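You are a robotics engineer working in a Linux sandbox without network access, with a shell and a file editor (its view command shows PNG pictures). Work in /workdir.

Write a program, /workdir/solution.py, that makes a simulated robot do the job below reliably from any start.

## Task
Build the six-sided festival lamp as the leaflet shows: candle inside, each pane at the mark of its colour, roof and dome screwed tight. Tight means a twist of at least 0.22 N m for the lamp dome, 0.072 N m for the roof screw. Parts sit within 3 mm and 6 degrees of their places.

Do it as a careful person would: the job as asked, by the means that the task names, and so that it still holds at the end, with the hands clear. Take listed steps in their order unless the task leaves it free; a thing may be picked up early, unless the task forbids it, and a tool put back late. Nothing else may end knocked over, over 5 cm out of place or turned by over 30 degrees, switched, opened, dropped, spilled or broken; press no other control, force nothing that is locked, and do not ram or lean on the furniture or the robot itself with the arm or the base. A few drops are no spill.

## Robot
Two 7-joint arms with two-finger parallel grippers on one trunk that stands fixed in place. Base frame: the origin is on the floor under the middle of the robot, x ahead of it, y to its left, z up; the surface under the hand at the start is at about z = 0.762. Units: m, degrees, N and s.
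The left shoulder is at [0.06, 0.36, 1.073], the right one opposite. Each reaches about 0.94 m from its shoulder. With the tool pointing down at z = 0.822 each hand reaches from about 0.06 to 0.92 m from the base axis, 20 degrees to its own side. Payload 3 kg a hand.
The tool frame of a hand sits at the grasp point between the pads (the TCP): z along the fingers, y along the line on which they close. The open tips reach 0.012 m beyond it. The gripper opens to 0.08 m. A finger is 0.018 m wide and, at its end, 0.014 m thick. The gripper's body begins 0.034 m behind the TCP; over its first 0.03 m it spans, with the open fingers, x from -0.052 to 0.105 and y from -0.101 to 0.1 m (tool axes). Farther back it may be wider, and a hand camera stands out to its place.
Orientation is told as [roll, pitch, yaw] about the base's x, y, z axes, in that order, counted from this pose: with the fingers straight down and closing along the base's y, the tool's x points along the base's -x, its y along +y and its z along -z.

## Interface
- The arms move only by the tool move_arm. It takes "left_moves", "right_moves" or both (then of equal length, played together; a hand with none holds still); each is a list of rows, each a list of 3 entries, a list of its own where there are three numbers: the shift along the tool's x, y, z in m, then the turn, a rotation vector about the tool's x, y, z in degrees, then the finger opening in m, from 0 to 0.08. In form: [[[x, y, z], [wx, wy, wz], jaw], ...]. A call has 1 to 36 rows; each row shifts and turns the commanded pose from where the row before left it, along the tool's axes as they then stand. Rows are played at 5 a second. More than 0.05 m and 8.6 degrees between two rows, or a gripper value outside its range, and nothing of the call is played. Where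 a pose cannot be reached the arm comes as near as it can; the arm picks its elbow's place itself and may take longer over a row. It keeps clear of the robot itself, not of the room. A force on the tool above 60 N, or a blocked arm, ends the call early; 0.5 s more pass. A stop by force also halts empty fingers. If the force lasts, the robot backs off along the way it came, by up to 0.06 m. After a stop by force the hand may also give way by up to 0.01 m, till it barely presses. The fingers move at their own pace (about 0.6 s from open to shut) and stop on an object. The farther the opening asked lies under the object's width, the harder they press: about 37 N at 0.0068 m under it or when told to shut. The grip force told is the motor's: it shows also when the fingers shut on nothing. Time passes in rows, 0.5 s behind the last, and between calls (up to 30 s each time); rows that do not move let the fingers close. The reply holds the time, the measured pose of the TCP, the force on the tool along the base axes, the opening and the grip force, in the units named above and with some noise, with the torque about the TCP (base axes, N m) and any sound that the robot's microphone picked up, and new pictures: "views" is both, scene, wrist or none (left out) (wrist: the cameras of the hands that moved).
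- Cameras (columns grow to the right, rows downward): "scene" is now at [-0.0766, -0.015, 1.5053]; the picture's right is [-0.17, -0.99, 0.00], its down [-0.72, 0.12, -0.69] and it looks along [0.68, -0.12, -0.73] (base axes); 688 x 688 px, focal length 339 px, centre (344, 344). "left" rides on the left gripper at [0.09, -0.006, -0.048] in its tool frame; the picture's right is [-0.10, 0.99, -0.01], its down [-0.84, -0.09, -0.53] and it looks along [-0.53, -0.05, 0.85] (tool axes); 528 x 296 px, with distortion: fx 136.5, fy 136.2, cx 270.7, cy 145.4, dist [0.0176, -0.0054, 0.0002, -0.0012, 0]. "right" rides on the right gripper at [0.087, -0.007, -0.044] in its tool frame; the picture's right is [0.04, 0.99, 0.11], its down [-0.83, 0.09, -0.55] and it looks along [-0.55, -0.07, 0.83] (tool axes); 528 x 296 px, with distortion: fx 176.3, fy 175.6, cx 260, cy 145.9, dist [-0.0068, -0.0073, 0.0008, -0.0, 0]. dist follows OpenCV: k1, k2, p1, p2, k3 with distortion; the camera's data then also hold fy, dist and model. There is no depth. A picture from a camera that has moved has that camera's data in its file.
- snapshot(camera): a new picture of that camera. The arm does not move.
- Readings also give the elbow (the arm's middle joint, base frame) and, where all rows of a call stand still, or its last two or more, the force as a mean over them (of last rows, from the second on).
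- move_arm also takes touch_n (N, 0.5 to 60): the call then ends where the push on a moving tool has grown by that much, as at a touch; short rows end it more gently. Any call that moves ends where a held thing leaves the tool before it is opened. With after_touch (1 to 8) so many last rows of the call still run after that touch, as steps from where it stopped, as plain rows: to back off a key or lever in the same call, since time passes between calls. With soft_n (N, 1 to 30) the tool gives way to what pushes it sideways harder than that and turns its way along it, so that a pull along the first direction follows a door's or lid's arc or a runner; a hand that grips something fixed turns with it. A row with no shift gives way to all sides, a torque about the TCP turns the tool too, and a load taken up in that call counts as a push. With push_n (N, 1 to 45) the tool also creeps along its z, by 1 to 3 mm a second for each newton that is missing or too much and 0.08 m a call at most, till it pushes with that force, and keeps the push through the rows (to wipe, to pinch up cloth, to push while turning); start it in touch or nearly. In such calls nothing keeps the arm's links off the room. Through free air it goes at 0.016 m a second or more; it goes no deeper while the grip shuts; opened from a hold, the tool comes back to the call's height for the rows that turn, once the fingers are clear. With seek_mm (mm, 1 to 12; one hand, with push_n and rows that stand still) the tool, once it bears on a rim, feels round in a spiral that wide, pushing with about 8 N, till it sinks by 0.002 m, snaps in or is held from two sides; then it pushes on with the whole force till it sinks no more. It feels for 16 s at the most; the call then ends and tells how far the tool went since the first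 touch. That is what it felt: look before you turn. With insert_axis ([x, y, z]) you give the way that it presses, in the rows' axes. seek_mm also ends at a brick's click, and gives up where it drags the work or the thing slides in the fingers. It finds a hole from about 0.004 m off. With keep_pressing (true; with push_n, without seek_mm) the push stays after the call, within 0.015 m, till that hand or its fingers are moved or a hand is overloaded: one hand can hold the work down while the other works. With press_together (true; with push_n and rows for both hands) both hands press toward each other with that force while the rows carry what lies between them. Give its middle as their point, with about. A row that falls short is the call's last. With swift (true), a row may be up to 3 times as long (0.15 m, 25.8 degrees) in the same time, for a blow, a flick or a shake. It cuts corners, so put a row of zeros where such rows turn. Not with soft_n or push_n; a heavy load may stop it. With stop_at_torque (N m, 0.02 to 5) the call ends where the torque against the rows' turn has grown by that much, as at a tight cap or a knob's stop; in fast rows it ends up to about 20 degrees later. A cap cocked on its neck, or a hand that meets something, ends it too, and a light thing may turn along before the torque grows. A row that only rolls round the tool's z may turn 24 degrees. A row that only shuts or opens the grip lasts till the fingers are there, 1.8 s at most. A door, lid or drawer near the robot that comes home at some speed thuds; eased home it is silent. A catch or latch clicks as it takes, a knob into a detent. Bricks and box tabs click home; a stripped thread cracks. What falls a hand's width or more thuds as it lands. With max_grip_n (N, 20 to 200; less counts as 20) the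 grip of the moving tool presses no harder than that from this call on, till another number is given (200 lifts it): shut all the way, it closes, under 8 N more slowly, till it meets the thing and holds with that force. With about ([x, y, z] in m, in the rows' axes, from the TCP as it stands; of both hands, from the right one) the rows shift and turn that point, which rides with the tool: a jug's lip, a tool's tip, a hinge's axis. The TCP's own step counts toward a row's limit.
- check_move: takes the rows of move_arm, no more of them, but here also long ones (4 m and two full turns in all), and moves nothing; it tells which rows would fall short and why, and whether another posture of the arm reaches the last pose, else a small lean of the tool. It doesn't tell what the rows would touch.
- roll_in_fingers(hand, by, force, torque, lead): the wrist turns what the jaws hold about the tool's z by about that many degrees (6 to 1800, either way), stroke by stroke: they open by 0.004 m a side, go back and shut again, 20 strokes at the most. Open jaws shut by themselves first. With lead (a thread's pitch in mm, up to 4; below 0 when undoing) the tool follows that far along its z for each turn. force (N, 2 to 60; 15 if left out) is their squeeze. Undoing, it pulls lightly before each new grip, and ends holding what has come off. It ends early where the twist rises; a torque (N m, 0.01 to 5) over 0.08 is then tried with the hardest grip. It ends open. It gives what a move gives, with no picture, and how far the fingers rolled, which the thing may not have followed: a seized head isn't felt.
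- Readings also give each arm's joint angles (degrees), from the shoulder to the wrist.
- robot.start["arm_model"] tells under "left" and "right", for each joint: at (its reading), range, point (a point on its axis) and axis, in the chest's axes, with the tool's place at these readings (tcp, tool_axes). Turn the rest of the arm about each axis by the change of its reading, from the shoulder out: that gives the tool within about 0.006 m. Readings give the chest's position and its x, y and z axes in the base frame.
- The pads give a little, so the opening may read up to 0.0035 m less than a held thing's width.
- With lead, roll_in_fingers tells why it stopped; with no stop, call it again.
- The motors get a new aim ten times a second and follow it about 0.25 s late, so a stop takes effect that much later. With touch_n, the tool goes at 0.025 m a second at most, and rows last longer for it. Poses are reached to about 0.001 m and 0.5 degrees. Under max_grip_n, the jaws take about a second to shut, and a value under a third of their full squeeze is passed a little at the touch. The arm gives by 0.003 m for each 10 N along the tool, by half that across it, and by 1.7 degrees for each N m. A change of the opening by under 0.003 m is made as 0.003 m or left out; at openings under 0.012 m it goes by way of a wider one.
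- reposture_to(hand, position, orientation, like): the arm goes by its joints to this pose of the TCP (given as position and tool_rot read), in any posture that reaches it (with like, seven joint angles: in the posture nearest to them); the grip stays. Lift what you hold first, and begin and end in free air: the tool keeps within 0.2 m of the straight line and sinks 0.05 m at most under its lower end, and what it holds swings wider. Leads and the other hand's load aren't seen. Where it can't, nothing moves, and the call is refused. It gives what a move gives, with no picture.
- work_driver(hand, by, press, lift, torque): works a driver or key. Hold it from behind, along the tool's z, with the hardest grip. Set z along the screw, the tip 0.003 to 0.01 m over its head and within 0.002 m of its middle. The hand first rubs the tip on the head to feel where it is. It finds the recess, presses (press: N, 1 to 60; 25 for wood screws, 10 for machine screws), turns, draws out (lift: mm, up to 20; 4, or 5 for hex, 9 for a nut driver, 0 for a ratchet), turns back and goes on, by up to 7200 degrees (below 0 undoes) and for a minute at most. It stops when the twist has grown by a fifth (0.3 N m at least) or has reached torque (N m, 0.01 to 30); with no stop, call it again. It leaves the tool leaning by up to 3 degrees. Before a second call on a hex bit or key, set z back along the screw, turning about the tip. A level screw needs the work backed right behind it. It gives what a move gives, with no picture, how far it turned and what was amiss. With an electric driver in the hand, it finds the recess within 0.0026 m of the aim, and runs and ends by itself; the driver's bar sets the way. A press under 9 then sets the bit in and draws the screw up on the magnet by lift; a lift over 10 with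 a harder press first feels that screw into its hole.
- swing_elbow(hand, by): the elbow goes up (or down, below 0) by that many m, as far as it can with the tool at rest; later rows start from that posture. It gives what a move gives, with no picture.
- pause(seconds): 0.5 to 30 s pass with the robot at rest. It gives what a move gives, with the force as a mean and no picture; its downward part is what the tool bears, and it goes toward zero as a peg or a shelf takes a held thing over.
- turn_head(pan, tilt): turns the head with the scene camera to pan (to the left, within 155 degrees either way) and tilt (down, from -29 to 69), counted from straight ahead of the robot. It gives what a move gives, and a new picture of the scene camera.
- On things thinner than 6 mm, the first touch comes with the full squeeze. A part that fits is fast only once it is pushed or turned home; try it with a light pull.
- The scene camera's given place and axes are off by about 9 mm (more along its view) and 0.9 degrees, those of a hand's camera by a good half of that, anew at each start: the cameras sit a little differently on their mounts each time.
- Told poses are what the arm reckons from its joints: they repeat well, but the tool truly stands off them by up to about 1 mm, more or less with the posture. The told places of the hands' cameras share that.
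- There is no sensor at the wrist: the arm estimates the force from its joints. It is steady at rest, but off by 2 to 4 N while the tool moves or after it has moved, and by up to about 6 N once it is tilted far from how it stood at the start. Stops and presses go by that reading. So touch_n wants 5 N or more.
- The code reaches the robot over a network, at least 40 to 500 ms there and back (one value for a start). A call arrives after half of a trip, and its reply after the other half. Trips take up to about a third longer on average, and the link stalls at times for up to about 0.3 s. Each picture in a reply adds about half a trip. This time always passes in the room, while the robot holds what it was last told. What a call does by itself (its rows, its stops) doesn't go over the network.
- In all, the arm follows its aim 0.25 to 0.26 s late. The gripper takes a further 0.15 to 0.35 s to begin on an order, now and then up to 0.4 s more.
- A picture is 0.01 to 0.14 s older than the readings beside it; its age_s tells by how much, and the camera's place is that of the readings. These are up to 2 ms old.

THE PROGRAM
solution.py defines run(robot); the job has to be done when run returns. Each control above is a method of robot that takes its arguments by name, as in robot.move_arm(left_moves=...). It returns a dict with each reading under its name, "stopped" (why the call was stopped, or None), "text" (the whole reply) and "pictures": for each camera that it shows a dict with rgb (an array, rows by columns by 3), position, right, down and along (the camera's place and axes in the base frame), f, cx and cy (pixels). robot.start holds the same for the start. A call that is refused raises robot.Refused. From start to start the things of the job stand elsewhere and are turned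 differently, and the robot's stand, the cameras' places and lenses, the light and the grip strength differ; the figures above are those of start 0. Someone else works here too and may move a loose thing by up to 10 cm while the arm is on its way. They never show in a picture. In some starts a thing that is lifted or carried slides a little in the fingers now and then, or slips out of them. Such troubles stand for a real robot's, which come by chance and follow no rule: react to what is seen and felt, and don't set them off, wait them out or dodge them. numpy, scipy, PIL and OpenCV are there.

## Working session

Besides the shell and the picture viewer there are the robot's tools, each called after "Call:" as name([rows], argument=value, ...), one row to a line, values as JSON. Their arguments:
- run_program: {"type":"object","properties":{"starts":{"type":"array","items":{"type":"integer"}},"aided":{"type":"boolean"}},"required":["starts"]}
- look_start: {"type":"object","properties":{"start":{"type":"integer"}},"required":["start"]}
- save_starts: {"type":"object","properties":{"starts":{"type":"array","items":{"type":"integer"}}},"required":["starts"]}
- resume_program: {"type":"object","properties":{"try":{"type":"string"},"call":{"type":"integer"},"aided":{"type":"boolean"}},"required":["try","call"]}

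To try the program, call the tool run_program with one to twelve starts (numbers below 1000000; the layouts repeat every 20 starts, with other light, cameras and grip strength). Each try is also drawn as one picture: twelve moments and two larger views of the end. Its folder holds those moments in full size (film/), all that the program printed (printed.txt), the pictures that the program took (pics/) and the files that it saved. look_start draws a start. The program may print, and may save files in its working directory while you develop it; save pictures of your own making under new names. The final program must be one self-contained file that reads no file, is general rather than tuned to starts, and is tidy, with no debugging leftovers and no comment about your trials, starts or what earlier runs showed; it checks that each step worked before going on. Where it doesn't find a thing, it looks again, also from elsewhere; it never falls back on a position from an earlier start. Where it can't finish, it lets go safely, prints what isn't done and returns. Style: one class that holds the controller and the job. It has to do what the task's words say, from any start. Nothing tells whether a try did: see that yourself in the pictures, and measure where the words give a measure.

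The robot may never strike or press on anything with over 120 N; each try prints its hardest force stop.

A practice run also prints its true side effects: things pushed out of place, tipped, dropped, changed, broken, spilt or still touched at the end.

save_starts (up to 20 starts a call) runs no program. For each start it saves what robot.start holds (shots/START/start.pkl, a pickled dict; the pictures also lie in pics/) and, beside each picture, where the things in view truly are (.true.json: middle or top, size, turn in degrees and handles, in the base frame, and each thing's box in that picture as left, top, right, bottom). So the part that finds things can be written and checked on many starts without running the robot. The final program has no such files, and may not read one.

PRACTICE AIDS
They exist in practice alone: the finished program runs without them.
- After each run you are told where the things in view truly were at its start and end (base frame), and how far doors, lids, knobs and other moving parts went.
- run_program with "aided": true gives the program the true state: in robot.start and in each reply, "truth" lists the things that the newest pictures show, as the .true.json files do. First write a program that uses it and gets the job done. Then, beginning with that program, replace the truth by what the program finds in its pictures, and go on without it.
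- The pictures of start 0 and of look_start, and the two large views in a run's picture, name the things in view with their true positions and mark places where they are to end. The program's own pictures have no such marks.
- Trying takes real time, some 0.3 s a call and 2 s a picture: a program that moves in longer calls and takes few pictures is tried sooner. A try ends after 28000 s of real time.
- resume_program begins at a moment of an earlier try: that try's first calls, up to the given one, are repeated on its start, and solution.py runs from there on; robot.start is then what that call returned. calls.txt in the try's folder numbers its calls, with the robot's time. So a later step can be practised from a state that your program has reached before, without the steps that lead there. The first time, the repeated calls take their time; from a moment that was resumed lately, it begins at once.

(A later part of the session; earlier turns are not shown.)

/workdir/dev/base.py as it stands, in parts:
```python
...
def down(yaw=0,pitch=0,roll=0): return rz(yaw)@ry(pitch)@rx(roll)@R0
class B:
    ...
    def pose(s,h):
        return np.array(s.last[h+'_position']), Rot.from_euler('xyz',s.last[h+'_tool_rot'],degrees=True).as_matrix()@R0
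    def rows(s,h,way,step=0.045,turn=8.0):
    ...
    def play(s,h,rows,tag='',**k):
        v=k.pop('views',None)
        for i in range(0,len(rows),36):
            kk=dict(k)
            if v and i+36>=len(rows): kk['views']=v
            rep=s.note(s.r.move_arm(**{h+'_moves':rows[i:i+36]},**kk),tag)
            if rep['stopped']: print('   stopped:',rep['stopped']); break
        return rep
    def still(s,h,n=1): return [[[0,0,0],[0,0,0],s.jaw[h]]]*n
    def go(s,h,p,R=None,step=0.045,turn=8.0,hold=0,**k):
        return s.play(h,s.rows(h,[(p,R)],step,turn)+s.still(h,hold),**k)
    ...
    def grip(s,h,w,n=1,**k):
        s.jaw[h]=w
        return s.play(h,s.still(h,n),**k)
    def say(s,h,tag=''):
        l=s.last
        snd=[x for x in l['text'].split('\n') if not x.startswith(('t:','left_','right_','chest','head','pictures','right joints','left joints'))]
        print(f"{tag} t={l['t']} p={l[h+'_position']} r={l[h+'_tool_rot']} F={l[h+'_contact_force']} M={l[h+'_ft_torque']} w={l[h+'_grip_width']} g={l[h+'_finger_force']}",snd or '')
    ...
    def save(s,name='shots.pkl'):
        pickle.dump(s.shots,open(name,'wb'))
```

View /workdir/tmp/a.png

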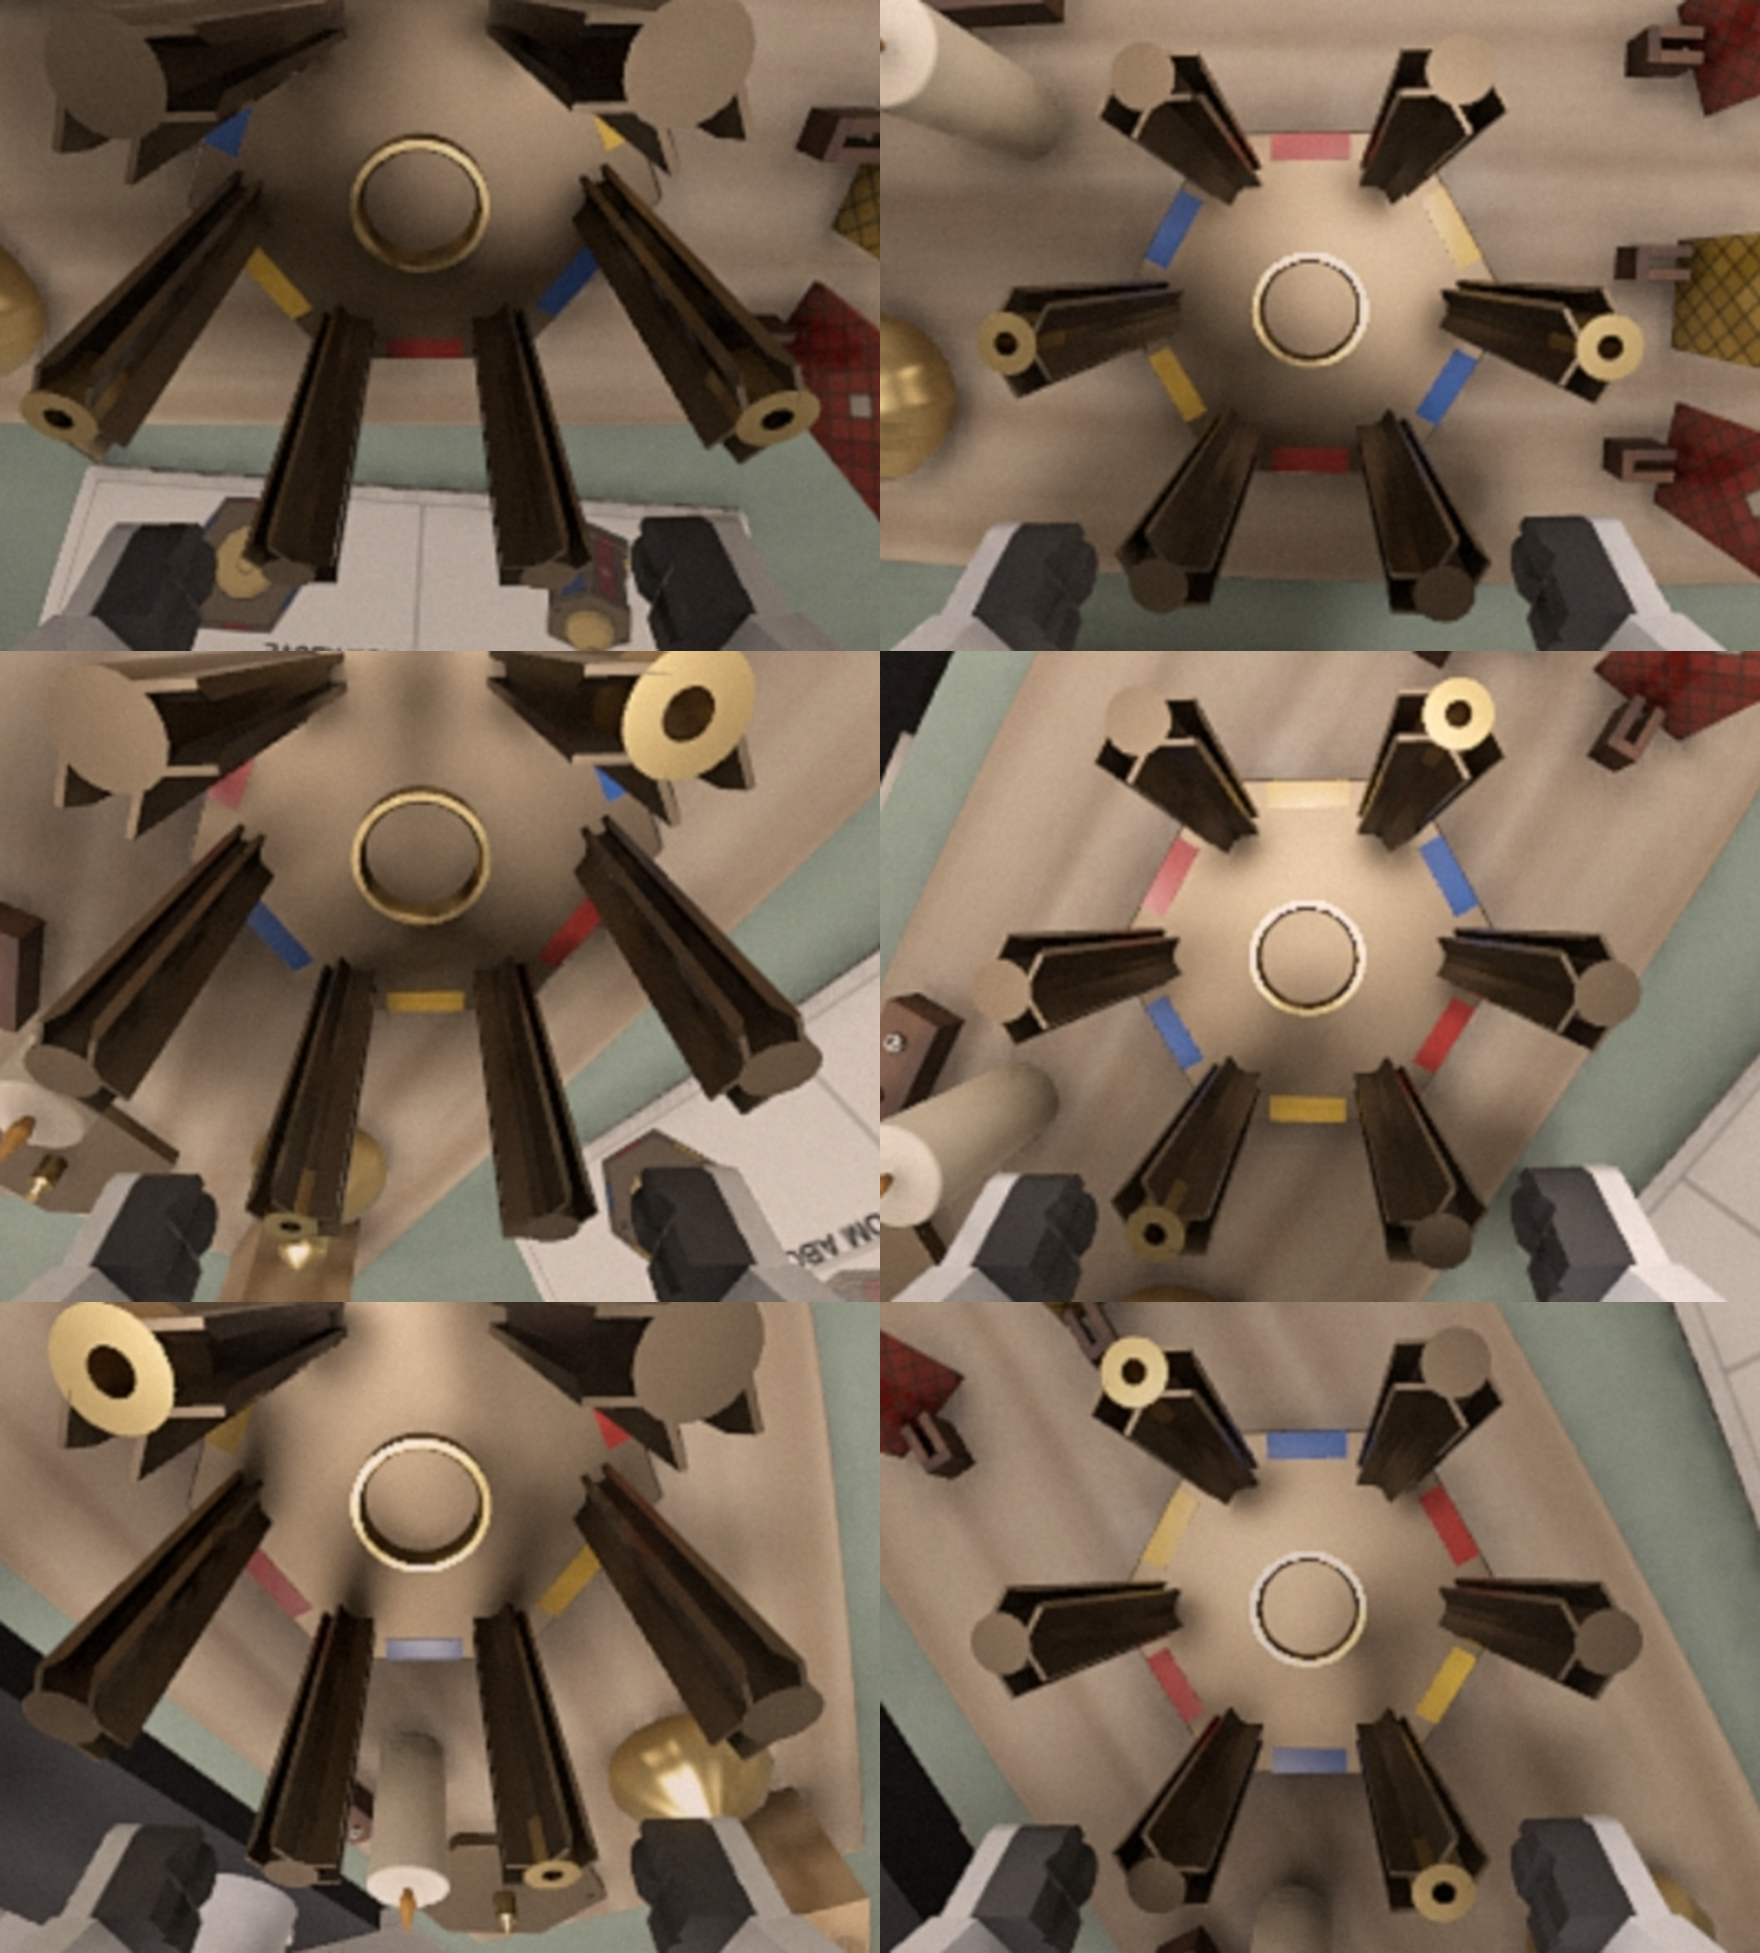

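View /workdir/tmp/b.png

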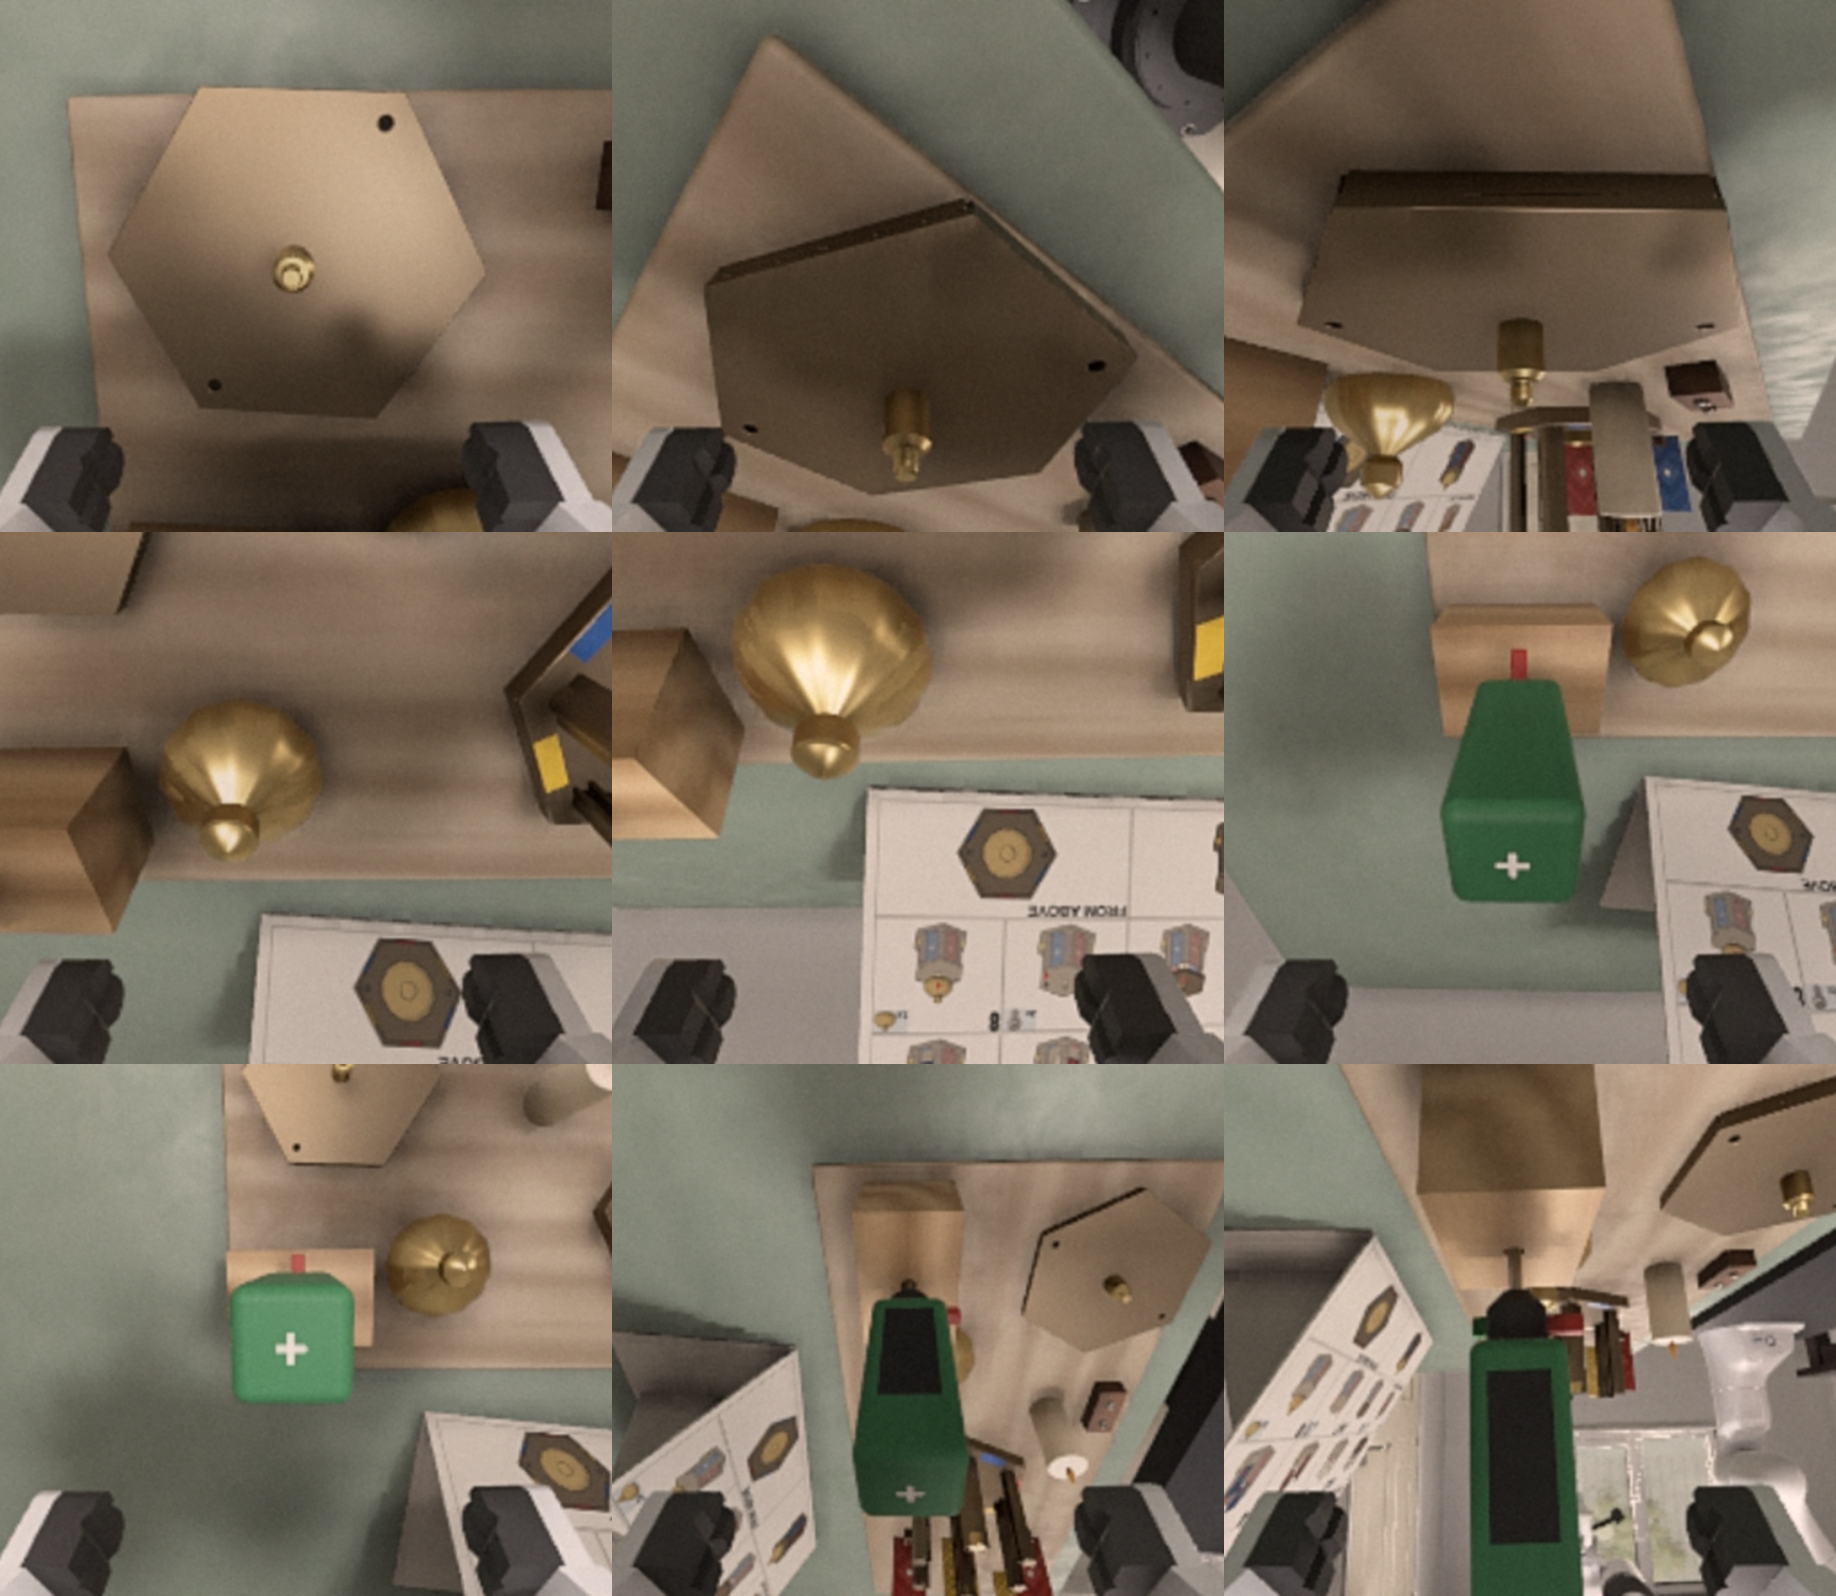

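```bash
cd /workdir && cat > dev/vis0.py <<'E'
import numpy as np, cv2, pickle
from scipy.spatial.transform import Rotation as Rot
from scipy.optimize import least_squares
np.set_printoptions(precision=2,suppress=True,linewidth=200)
def rz(a): return Rot.from_euler('z',a,degrees=True).as_matrix()
def load(run,tag=None):
    S=pickle.load(open(f'/workdir/runs/{run}/shots.pkl','rb')); out=[]
    for s in S:
        if s['cam']=='scene' or (tag and s['tag'] not in tag.split(',')): continue
        s['P']=s['P']*1000; s['t0']=s['R'].T@(s['position']*1000-s['P']); s['M0']=s['R'].T@np.array([s['right'],s['down'],s['along']]).T
        s['img']=s['rgb'].astype(np.float32); out.append(s)
    return out
def cam(s,c): return s['P']+s['R']@(s['t0']+c[:3]), s['R']@Rot.from_rotvec(c[3:6],degrees=True).as_matrix()@s['M0']
def proj(s,c,X):
    C,M=cam(s,c); q=(X-C)@M; x=q[...,0]/q[...,2]; y=q[...,1]/q[...,2]; r2=x*x+y*y; k1,k2,p1,p2,k3=s['dist']
    g=1+k1*r2+k2*r2*r2
    sc=1+(c[6]/100 if len(c)>6 else 0); o=c[7:9] if len(c)>7 else (0,0)
    return np.stack([sc*s['f']*(x*g+2*p1*x*y+p2*(r2+2*x*x))+s['cx']+o[0],sc*s['fy']*(y*g+p1*(r2+2*y*y)+2*p2*x*y)+s['cy']+o[1]],-1)
def samp(img,uv,i=cv2.INTER_LINEAR):
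    sh=uv.shape[:-1]; u=uv.reshape(-1,sh[-1],2).astype(np.float32)
    return cv2.remap(img,u[...,0],u[...,1],i).reshape(*sh,-1)
def circle(c,r,n=24):
    a=np.arange(n)*2*np.pi/n; return np.array(c)+r*np.c_[np.cos(a),np.sin(a),0*a], np.c_[-np.sin(a),np.cos(a),0*a]
def line(a,b,n=4,m=0.15):
    a=np.array(a,float);b=np.array(b,float); t=np.linspace(m,1-m,n)[:,None]; return a+t*(b-a),np.tile((b-a)/np.linalg.norm(b-a),(n,1))
def cat(L): return np.vstack([l[0] for l in L]),np.vstack([l[1] for l in L])
def search(s,c,X,T,k):
    u=proj(s,c,X); t=proj(s,c,X+0.1*T)-u; t/=np.linalg.norm(t,axis=1)[:,None]; n=np.c_[t[:,1],-t[:,0]]
    d=np.arange(-k-1,k+1.01,0.25)
    I=sum(samp(s['img'],u[:,None]+d[None,:,None]*n[:,None]+j*t[:,None],cv2.INTER_CUBIC) for j in(-.7,0,.7))/3
    G=np.linalg.norm(I[:,6:]-I[:,:-6],axis=2); d=d[3:-3]
    pk=(G[:,1:-1]>=G[:,2:])&(G[:,1:-1]>G[:,:-2]); sc=G[:,1:-1]*pk*np.exp(-.5*(d[1:-1]/k)**2*2)
    j=sc.argmax(1)+1; i=np.arange(len(X)); a,b,e=G[i,j-1],G[i,j],G[i,j+1]
    off=d[j]+0.25*0.5*(a-e)/(a-2*b+e-1e-6)
    ok=(sc.max(1)>12)&(u[:,0]>4)&(u[:,0]<523)&(u[:,1]>4)&(u[:,1]<291)
    return u+off[:,None]*n,n,ok
E
cat > dev/m1.py <<'E'
from vis0 import *
S=load('004_start14','frame')
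names='zb a0 a1 hw Rp rp rh rr zr zt'.split(); g0=np.array([12,65,75,15,65,6.5,2.5,22,20,122.])
def model(g):
    zb,a0,a1,hw,Rp,rp,rh,rr,zr,zt=g; L=[]
    for k in range(6):
        R=rz(60*k); P=np.array([[a0,-hw,zb],[a1,-hw,zb],[a1,hw,zb],[a0,hw,zb]])@R.T
        L+=[line(P[i],P[(i+1)%4],*((2,.35) if i%2==0 else (5,.15))) for i in range(4)]
    for sg in(1,-1): L+=[circle([0,sg*Rp,zt],rp),circle([0,sg*Rp,zt],rh,12)]
    L+=[circle([0,0,zr],rr,36)]
    return cat(L)
def world(p,g):
    X,T=model(g); R=rz(p[3]); return X@R.T+p[:3],T@R.T
p=np.array([494,-71,790,-2.]); c=np.zeros(6); g=g0.copy()
# seed by hand-picked hole centres
obs={0:[(58,418),(778,418)],1:[(1006-880,343),(1610-880,347)],2:[(290,1226-651),(688,713-651)],3:[(1155-880,1233-651),(1458-880,713-651)],4:[(110,1372-1302),(552,1872-1302)],5:[(1133-880,1372-1302),(1443-880,1893-1302)]}
def r0(v):
    H=np.array([[0,-v[10],122],[0,v[10],122]])@rz(v[3]).T+v[:3]
    return np.concatenate([(proj(S[i],v[4:10],H)-(np.array(o)/2.2+[70,0]-.3)).ravel() for i,o in obs.items()]+[v[4:10]/[20,20,20,2,2,2]])
o=least_squares(r0,np.r_[p,c,65]); print(o.x,o.fun.std()); p=o.x[:4];c=o.x[4:10];g[4]=o.x[10]
for it,k in enumerate((5,4,3,2,2,1.5,1.5,1.5)):
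    X,T=world(p,g); O=[search(s,c,X,T,k) for s in S]
    if it==7: keep=(p,c,g); c=np.r_[c,0,0,0]
    def res(v):
        X,_=world(v[:4],v[4:14]); return np.concatenate([((proj(s,v[14:],X)-u)*n).sum(1)[ok] for s,(u,n,ok) in zip(S,O)])
    o=least_squares(res,np.r_[p,g,c],loss='cauchy',f_scale=k/4); p,g,c=o.x[:4],o.x[4:14],o.x[14:]
    if it>5: print(k,p,dict(zip(names,g.round(2).tolist())),c,np.median(abs(o.fun)))
p,c,g=keep
pickle.dump((p,c,g),open('/workdir/tmp/cal14.pkl','wb'))
X,T=world(p,g)
for s,(u,n,ok) in zip(S,O):
    o=least_squares(lambda v:((proj(s,c,X+v)-u)*n).sum(1)[ok],np.zeros(3),loss='cauchy',f_scale=.3); print(o.x,np.median(abs(o.fun)).round(3),s['t0'])
def rect(s,z,cx,cy,R,w=22,res=.1):
    a=np.arange(-w,w,res); Y,Xg=np.meshgrid(-a,-a); Q=(np.stack([Xg+cx,Y+cy,0*Y+z],-1)@R.T)@rz(p[3]).T+p[:3]
    im=np.clip(samp(s['img'],proj(s,c,Q),cv2.INTER_CUBIC),0,255); im=(255*(im/255)**.6).astype(np.uint8)
    for v in range(-20,21,5):
        for u in range(-20,21,5): cv2.circle(im,(int((v+w)/res),int((u+w)/res)),1+(u==0 and v==0),(0,255,255),-1)
    return im
ims=[rect(S[i],122,-g[4]*.866,sg*g[4]/2,rz(y)) for i,y in((0,0),(2,-60),(4,-120),(1,0)) for sg in(1,-1)]
cv2.imwrite('/workdir/tmp/a.png',np.vstack([np.hstack(ims[:4]),np.hstack(ims[4:])])[...,::-1])
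E
cd dev && python3 m1.py
```

```text
[ 405.67  -34.58  785.73   68.64 -151.75 -422.06  113.47  -66.11  -24.26  -97.38  262.  ] 61.71011784531319
1.5 [   407.82    -37.27 165555.25     68.84] {'zb': -164758.28, 'a0': 68.66, 'a1': 68.66, 'hw': 22.4, 'Rp': 259.55, 'rp': 5.8, 'rh': 4.57, 'rr': 24.39, 'zr': -164748.79, 'zt': -164646.22} [-154.75 -416.23  111.35  -66.52  -22.72  -97.54] 0.40065102149999965
1.5 [   408.4     -37.38 169590.95     68.96] {'zb': -168793.3, 'a0': 68.18, 'a1': 68.11, 'hw': 21.58, 'Rp': 259.0, 'rp': 5.83, 'rh': 4.63, 'rr': 24.52, 'zr': -168784.01, 'zt': -168681.97} [-154.98 -414.8   111.59  -67.3   -22.8   -97.84   -0.2     2.41    1.51] 0.39817906314900825
[ 0.13 -0.63 -0.22] 0.358 [ 86.5   6.1 -41.6]
[ 2.73 -7.65  0.38] 0.285 [ 86.42   5.79 -42.01]
[ 7.99 13.39 -1.53] 0.258 [ 86.62   5.47 -41.67]
[ -9.62 -16.97   2.59] 0.219 [ 86.57   5.84 -41.78]
[0.12 0.01 0.09] 0.372 [ 86.72   6.11 -41.58]
[ 0.52 -0.14  0.5 ] 0.244 [ 86.77   5.82 -41.81]
[ 2.8   3.17 -0.74] 0.448 [ 86.58   6.11 -42.04]
[ 0.41 -0.43  0.09] 0.254 [ 86.55   5.97 -41.79]
[ 7.79 -2.04 -0.65] 0.184 [ 86.66   5.92 -41.7 ]
[-16.63   9.74  -2.41] 0.12 [ 86.55   5.94 -42.2 ]
[-0.05  0.12  0.41] 0.568 [ 87.02   5.81 -41.8 ]
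[2.09 0.72 0.25] 0.287 [ 86.64   5.86 -41.68]
```

View /workdir/tmp/a.png

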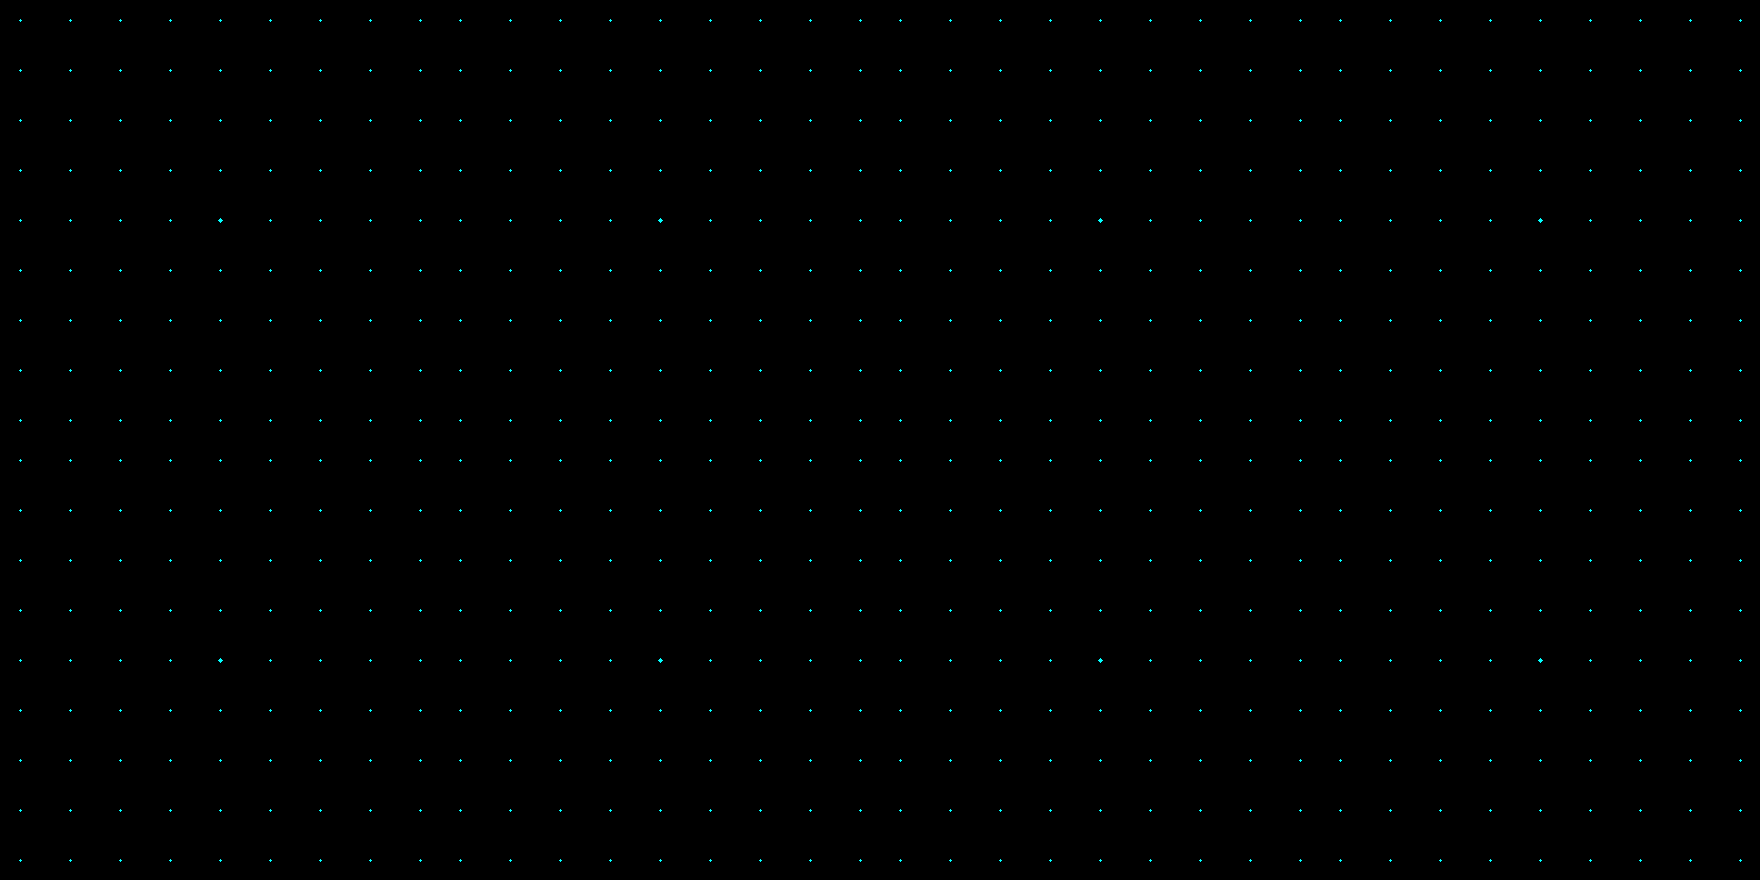

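```bash
cd /workdir/dev && sed -i 's/4:\[(110,1372-1302),(552,1872-1302)\],5:\[(1133-880,1372-1302),(1443-880,1893-1302)\]/4:[(552,1872-1302),(110,1372-1302)],5:[(1443-880,1893-1302),(1133-880,1372-1302)]/; s/rr,zr,zt=g; L=\[\]/rr,zr,zt=g; zt=122; L=[]/' m1.py && python3 m1.py
```

```text
[494.41 -70.88 789.82  -1.87  -0.66   0.56   4.31  -0.26  -0.34  -0.    67.52] 0.32667112341315735
1.5 [494.55 -70.74 789.92  -2.07] {'zb': 15.76, 'a0': 63.86, 'a1': 75.04, 'hw': 17.15, 'Rp': 66.2, 'rp': 7.15, 'rh': 2.63, 'rr': 21.53, 'zr': 24.83, 'zt': 5389547380.25} [-2.22  0.53  5.24 -0.34 -0.01  0.13] 0.2752766664335098
1.5 [494.54 -70.72 789.24  -2.02] {'zb': 17.82, 'a0': 62.47, 'a1': 73.46, 'hw': 16.81, 'Rp': 65.65, 'rp': 7.08, 'rh': 2.64, 'rr': 21.05, 'zr': 26.92, 'zt': 118570042365.57} [-1.92  0.56  5.39 -0.29 -0.3   0.09  1.61 -0.04  0.74] 0.2630868695009131
[-0.04 -0.04 -0.04] 0.193 [ 86.5   6.1 -41.6]
[-0.05 -0.24  0.18] 0.155 [ 86.42   5.79 -42.01]
[-0.05 -0.15 -0.29] 0.251 [ 86.62   5.47 -41.67]
[ 0.11 -0.02  0.36] 0.171 [ 86.57   5.84 -41.78]
[ 0.09 -0.14 -0.04] 0.241 [ 86.72   6.11 -41.58]
[-0.22  0.3   0.19] 0.214 [ 86.77   5.82 -41.81]
[ 0.58 -0.21 -0.27] 0.191 [ 86.58   6.11 -42.04]
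[ 0.53  0.08 -0.01] 0.232 [ 86.55   5.97 -41.79]
[-0.19  0.1  -0.03] 0.202 [ 86.66   5.92 -41.7 ]
[-0.04  0.2   0.29] 0.184 [ 86.55   5.94 -42.2 ]
[ 0.37 -0.49  0.45] 0.246 [ 87.02   5.81 -41.8 ]
[-0.04 -0.01  0.04] 0.197 [ 86.64   5.86 -41.68]
```

View /workdir/tmp/a.png

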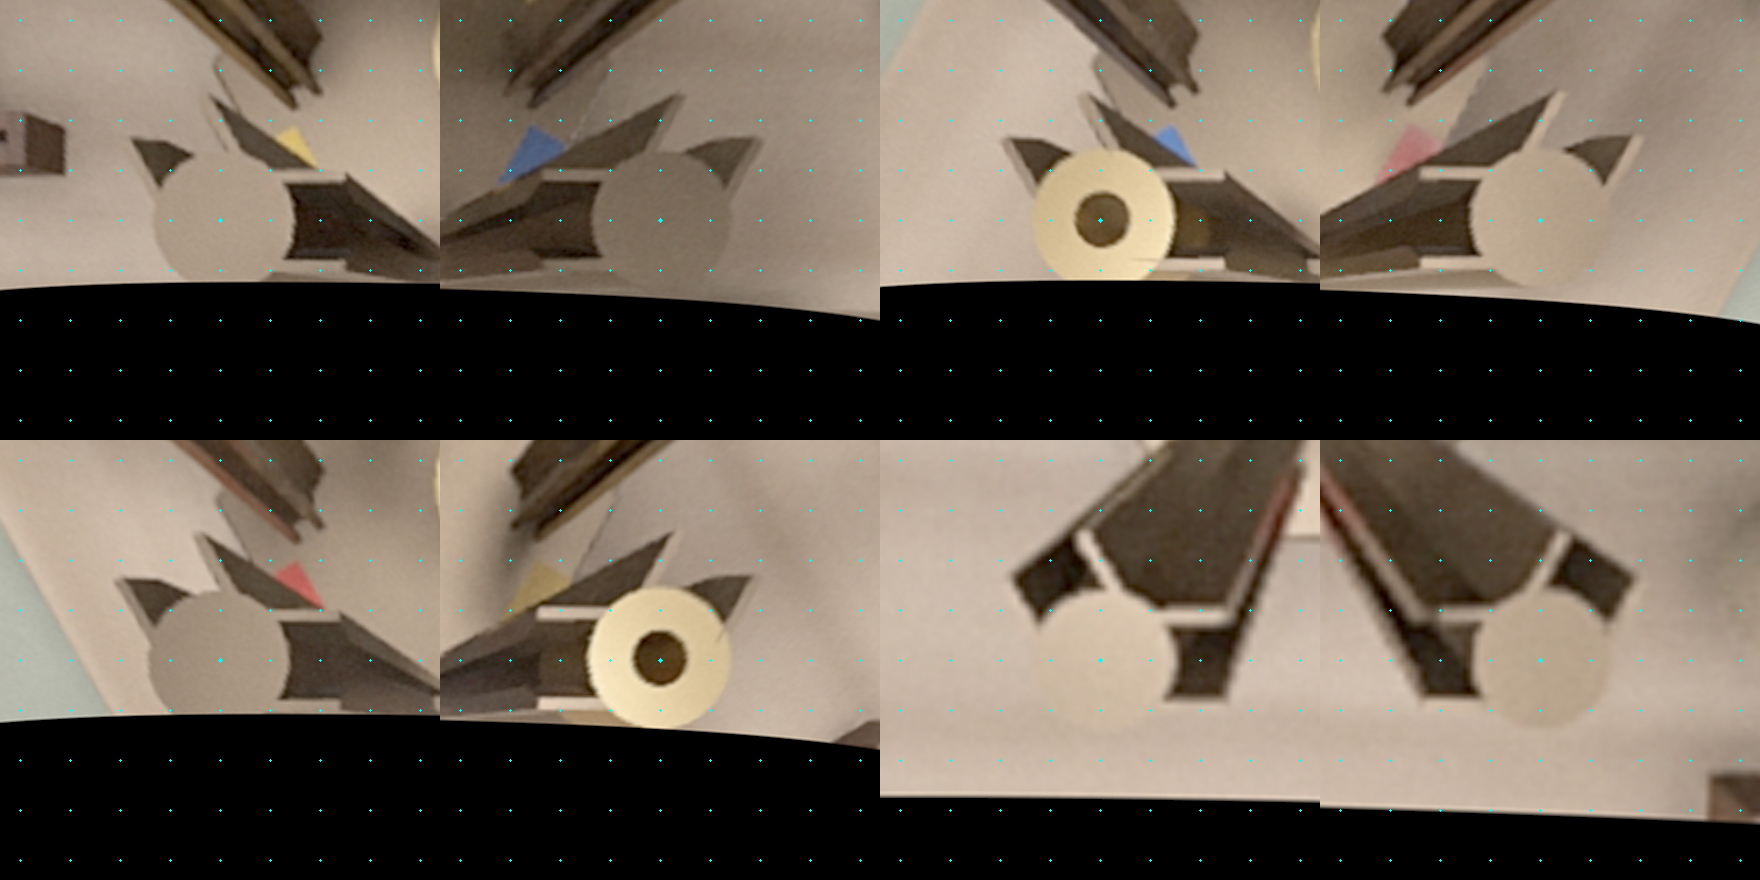

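```bash
cd /workdir/dev && python3 - <<'E'
import re
s=open('vis0.py').read()
s=s.replace("    return out\ndef cam","""    for h in('left','right'):
        L=[s for s in out if s['cam']==h]
        if not L: continue
        t=np.mean([s['t0'] for s in L],0); M=Rot.from_matrix([s['M0'] for s in L]).mean().as_matrix()
        for s in L:
            s['Pm'],s['Rm']=s['P'],s['R']
            s['R']=Rot.from_matrix(np.array([s['right'],s['down'],s['along']]).T).as_matrix()@M.T; s['P']=s['position']*1000-s['R']@t; s['t0']=t; s['M0']=M
    return out
def cam""")
open('vis0.py','w').write(s)
s=open('m1.py').read()
s=s.replace(",s['t0'])",",s['Pm']-s['P'],Rot.from_matrix(s['Rm']@s['R'].T).as_rotvec(degrees=True))").replace("(5,4,3,2,2,1.5,1.5,1.5)","(5,4,3,2,2,1.5,1.5,1.5,1.5)")
open('m1.py','w').write(s)
E
python3 m1.py
```

```text
[494.41 -70.88 789.82  -1.87  -0.64   0.57   4.29  -0.25  -0.34  -0.01  67.54] 0.3240944543963058
1.5 [494.55 -70.73 789.94  -2.09] {'zb': 15.72, 'a0': 63.88, 'a1': 75.07, 'hw': 17.15, 'Rp': 66.21, 'rp': 7.15, 'rh': 2.63, 'rr': 21.54, 'zr': 24.81, 'zt': 8305688744.96} [-2.21  0.52  5.2  -0.34 -0.    0.14] 0.278235031675631
1.5 [494.53 -70.72 789.25  -2.03] {'zb': 17.82, 'a0': 62.46, 'a1': 73.44, 'hw': 16.81, 'Rp': 65.66, 'rp': 7.07, 'rh': 2.64, 'rr': 21.04, 'zr': 26.91, 'zt': -66445509959.71} [-1.9   0.55  5.33 -0.29 -0.31  0.09  1.64 -0.06  0.77] 0.2610115742780977
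1.5 [494.53 -70.71 789.2   -2.03] {'zb': 18.02, 'a0': 62.33, 'a1': 73.29, 'hw': 16.77, 'Rp': 65.59, 'rp': 7.07, 'rh': 2.64, 'rr': 21.0, 'zr': 27.1, 'zt': -398673059758.26} [-1.88  0.55  5.35 -0.29 -0.32  0.1   1.79 -0.07  0.8 ] 0.2596439718488207
[-0.05 -0.04 -0.04] 0.18 [-0.13 -0.15  0.22] [-0.   -0.01  0.04]
[-0.05 -0.24  0.18] 0.158 [-0.29  0.06 -0.07] [-0.04  0.    0.  ]
[-0.04 -0.15 -0.31] 0.246 [0.33 0.2  0.13] [-0.01  0.03 -0.01]
[ 0.1  -0.02  0.36] 0.182 [-0.09  0.02  0.04] [-0.03  0.08 -0.01]
[ 0.08 -0.14 -0.03] 0.26 [-0.2  -0.04  0.33] [-0.07  0.02  0.04]
[-0.22  0.3   0.2 ] 0.217 [-0.11 -0.23  0.02] [-0.07  0.08 -0.  ]
[ 0.57 -0.22 -0.26] 0.196 [-0.23 -0.06 -0.26] [ 0.01  0.02 -0.  ]
[ 0.57  0.06 -0.03] 0.229 [-0.11 -0.12 -0.02] [ 0.01  0.02 -0.03]
[-0.14  0.2  -0.1 ] 0.203 [-0.03  0.01  0.02] [-0.02  0.07  0.01]
[-0.05  0.2   0.3 ] 0.191 [-0.09 -0.29 -0.32] [-0.04 -0.03  0.04]
[ 0.38 -0.47  0.42] 0.254 [-0.3   0.25 -0.05] [-0.08  0.08 -0.02]
[-0.03 -0.01  0.04] 0.194 [-0.17 -0.03  0.09] [-0.05  0.06  0.03]
```

```bash
cd /workdir
cat >> dev/base.py <<'E'
    def fine(s,h,p,R,n=3,**k):
        for i in range(n):
            P,Q=s.pose(h)
            if np.linalg.norm(P-p)<0.0004 and Rot.from_matrix(Q.T@R).magnitude()<np.radians(.15): break
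            s.go(h,p,R,**k)
    def over(s,h,p,R,z,**k):
        p0,_=s.pose(h)
        return s.play(h,s.rows(h,[([*p0[:2],max(z,p0[2])],None),([*p[:2],max(z,p[2])],R),(p,R)]),**k)
    def pic(s,h,tag): return s.play(h,s.still(h),tag=tag,views='wrist')
    def tell(s,name):
        print('     truth',[(t['name'],t['centre'],t.get('yaw'),t.get('tilt'),t.get('foot_top_z'),t.get('now')) for t in s.truth if name in t['name']])
E
cat > dev/e3.py <<'E'
def run(robot):
    b=B(robot); T=list(b.truth)
    g=lambda n:np.array([t for t in T if t['name']==n][0]['centre'])
    F=np.array([.4945,-.0707,.790]); fy=-2.05; z0=F[2]; Z=lambda p,z:np.r_[p[:2],z0+z]
    try:
        h='right'
        b.go('left',[0.45,0.4,z0+0.3])
        c=g('battery candle'); R=down(55); b.jaw[h]=0.06
        b.over(h,Z(c,.13),R,z0+.27,views='wrist',tag='candle'); b.go(h,Z(c,.075),R,step=.015); b.say(h,'at candle')
        b.grip(h,0.0,max_grip_n=40); b.say(h,'gripped'); print(b.last['text'])
        b.over(h,Z(F,.22),down(30+fy),z0+.22,views='wrist',tag='candle_held'); b.say(h,'over'); b.tell('candle')
        b.fine(h,Z(F,.11),down(30+fy),step=.02); b.pic(h,'candle_held')
        b.go(h,Z(F,.086),step=.002,touch_n=6); b.say(h,'down')
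        b.grip(h,0.055); b.say(h,'open'); b.go(h,Z(F,.22),views='wrist',tag='candle_in'); b.say(h,'up'); b.tell('candle')
        b.go(h,[0.42,-0.38,z0+.3],down(0))
        h='left'
        panes=[t for t in T if 'pane' in t['name']]
        for col,side,yaw in(('red',0,-90),('red',180,-90),('blue',60,-30),('blue',240,-30),('yellow',120,30),('yellow',300,30)):
            t=[t for t in panes if t['name'].startswith(col)][0]; panes.remove(t)
            R=down((t['yaw']+135)%180-135); b.jaw[h]=0.022; c=np.array(t['centre'])
            b.over(h,Z(c,.135),R,z0+.16); b.fine(h,Z(c,.125),R); b.pic(h,'pane'); b.go(h,Z(c,.094),R,step=.01); b.say(h,'at pane')
            b.grip(h,0.0); b.say(h,'gripped')
            s=F+rz(side+fy)@[.05716,0,0]; R=down(yaw+fy)
            b.over(h,Z(s,.235),R,z0+.235); b.fine(h,Z(s,.220),R); b.pic(h,'pane_held'); b.say(h,f'over {s}'); b.tell(col)
            r=b.go(h,Z(s,.205),R,step=.0015,touch_n=6); b.say(h,'in1')
            if r['stopped']:
                for dx in(.0007,-.0007,.0014,-.0014):
                    s2=s+R@[dx,0,0]
                    b.fine(h,Z(s2,.219),R); r=b.go(h,Z(s2,.205),R,step=.0015,touch_n=6); b.say(h,f'retry {dx}')
                    if not r['stopped']: s=s2; break
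                else: return
            r=b.go(h,Z(s,.118),R,step=.005,touch_n=8); b.say(h,'in2')
            r=b.go(h,Z(s,.104),R,step=.0015,touch_n=8); b.say(h,'in3')
            b.grip(h,0.022); b.go(h,Z(s,.17),views='wrist',tag='pane_in'); b.tell(col)
    finally: b.save()
E
cat dev/base.py dev/e3.py > solution.py
```

```text
(no output)
```

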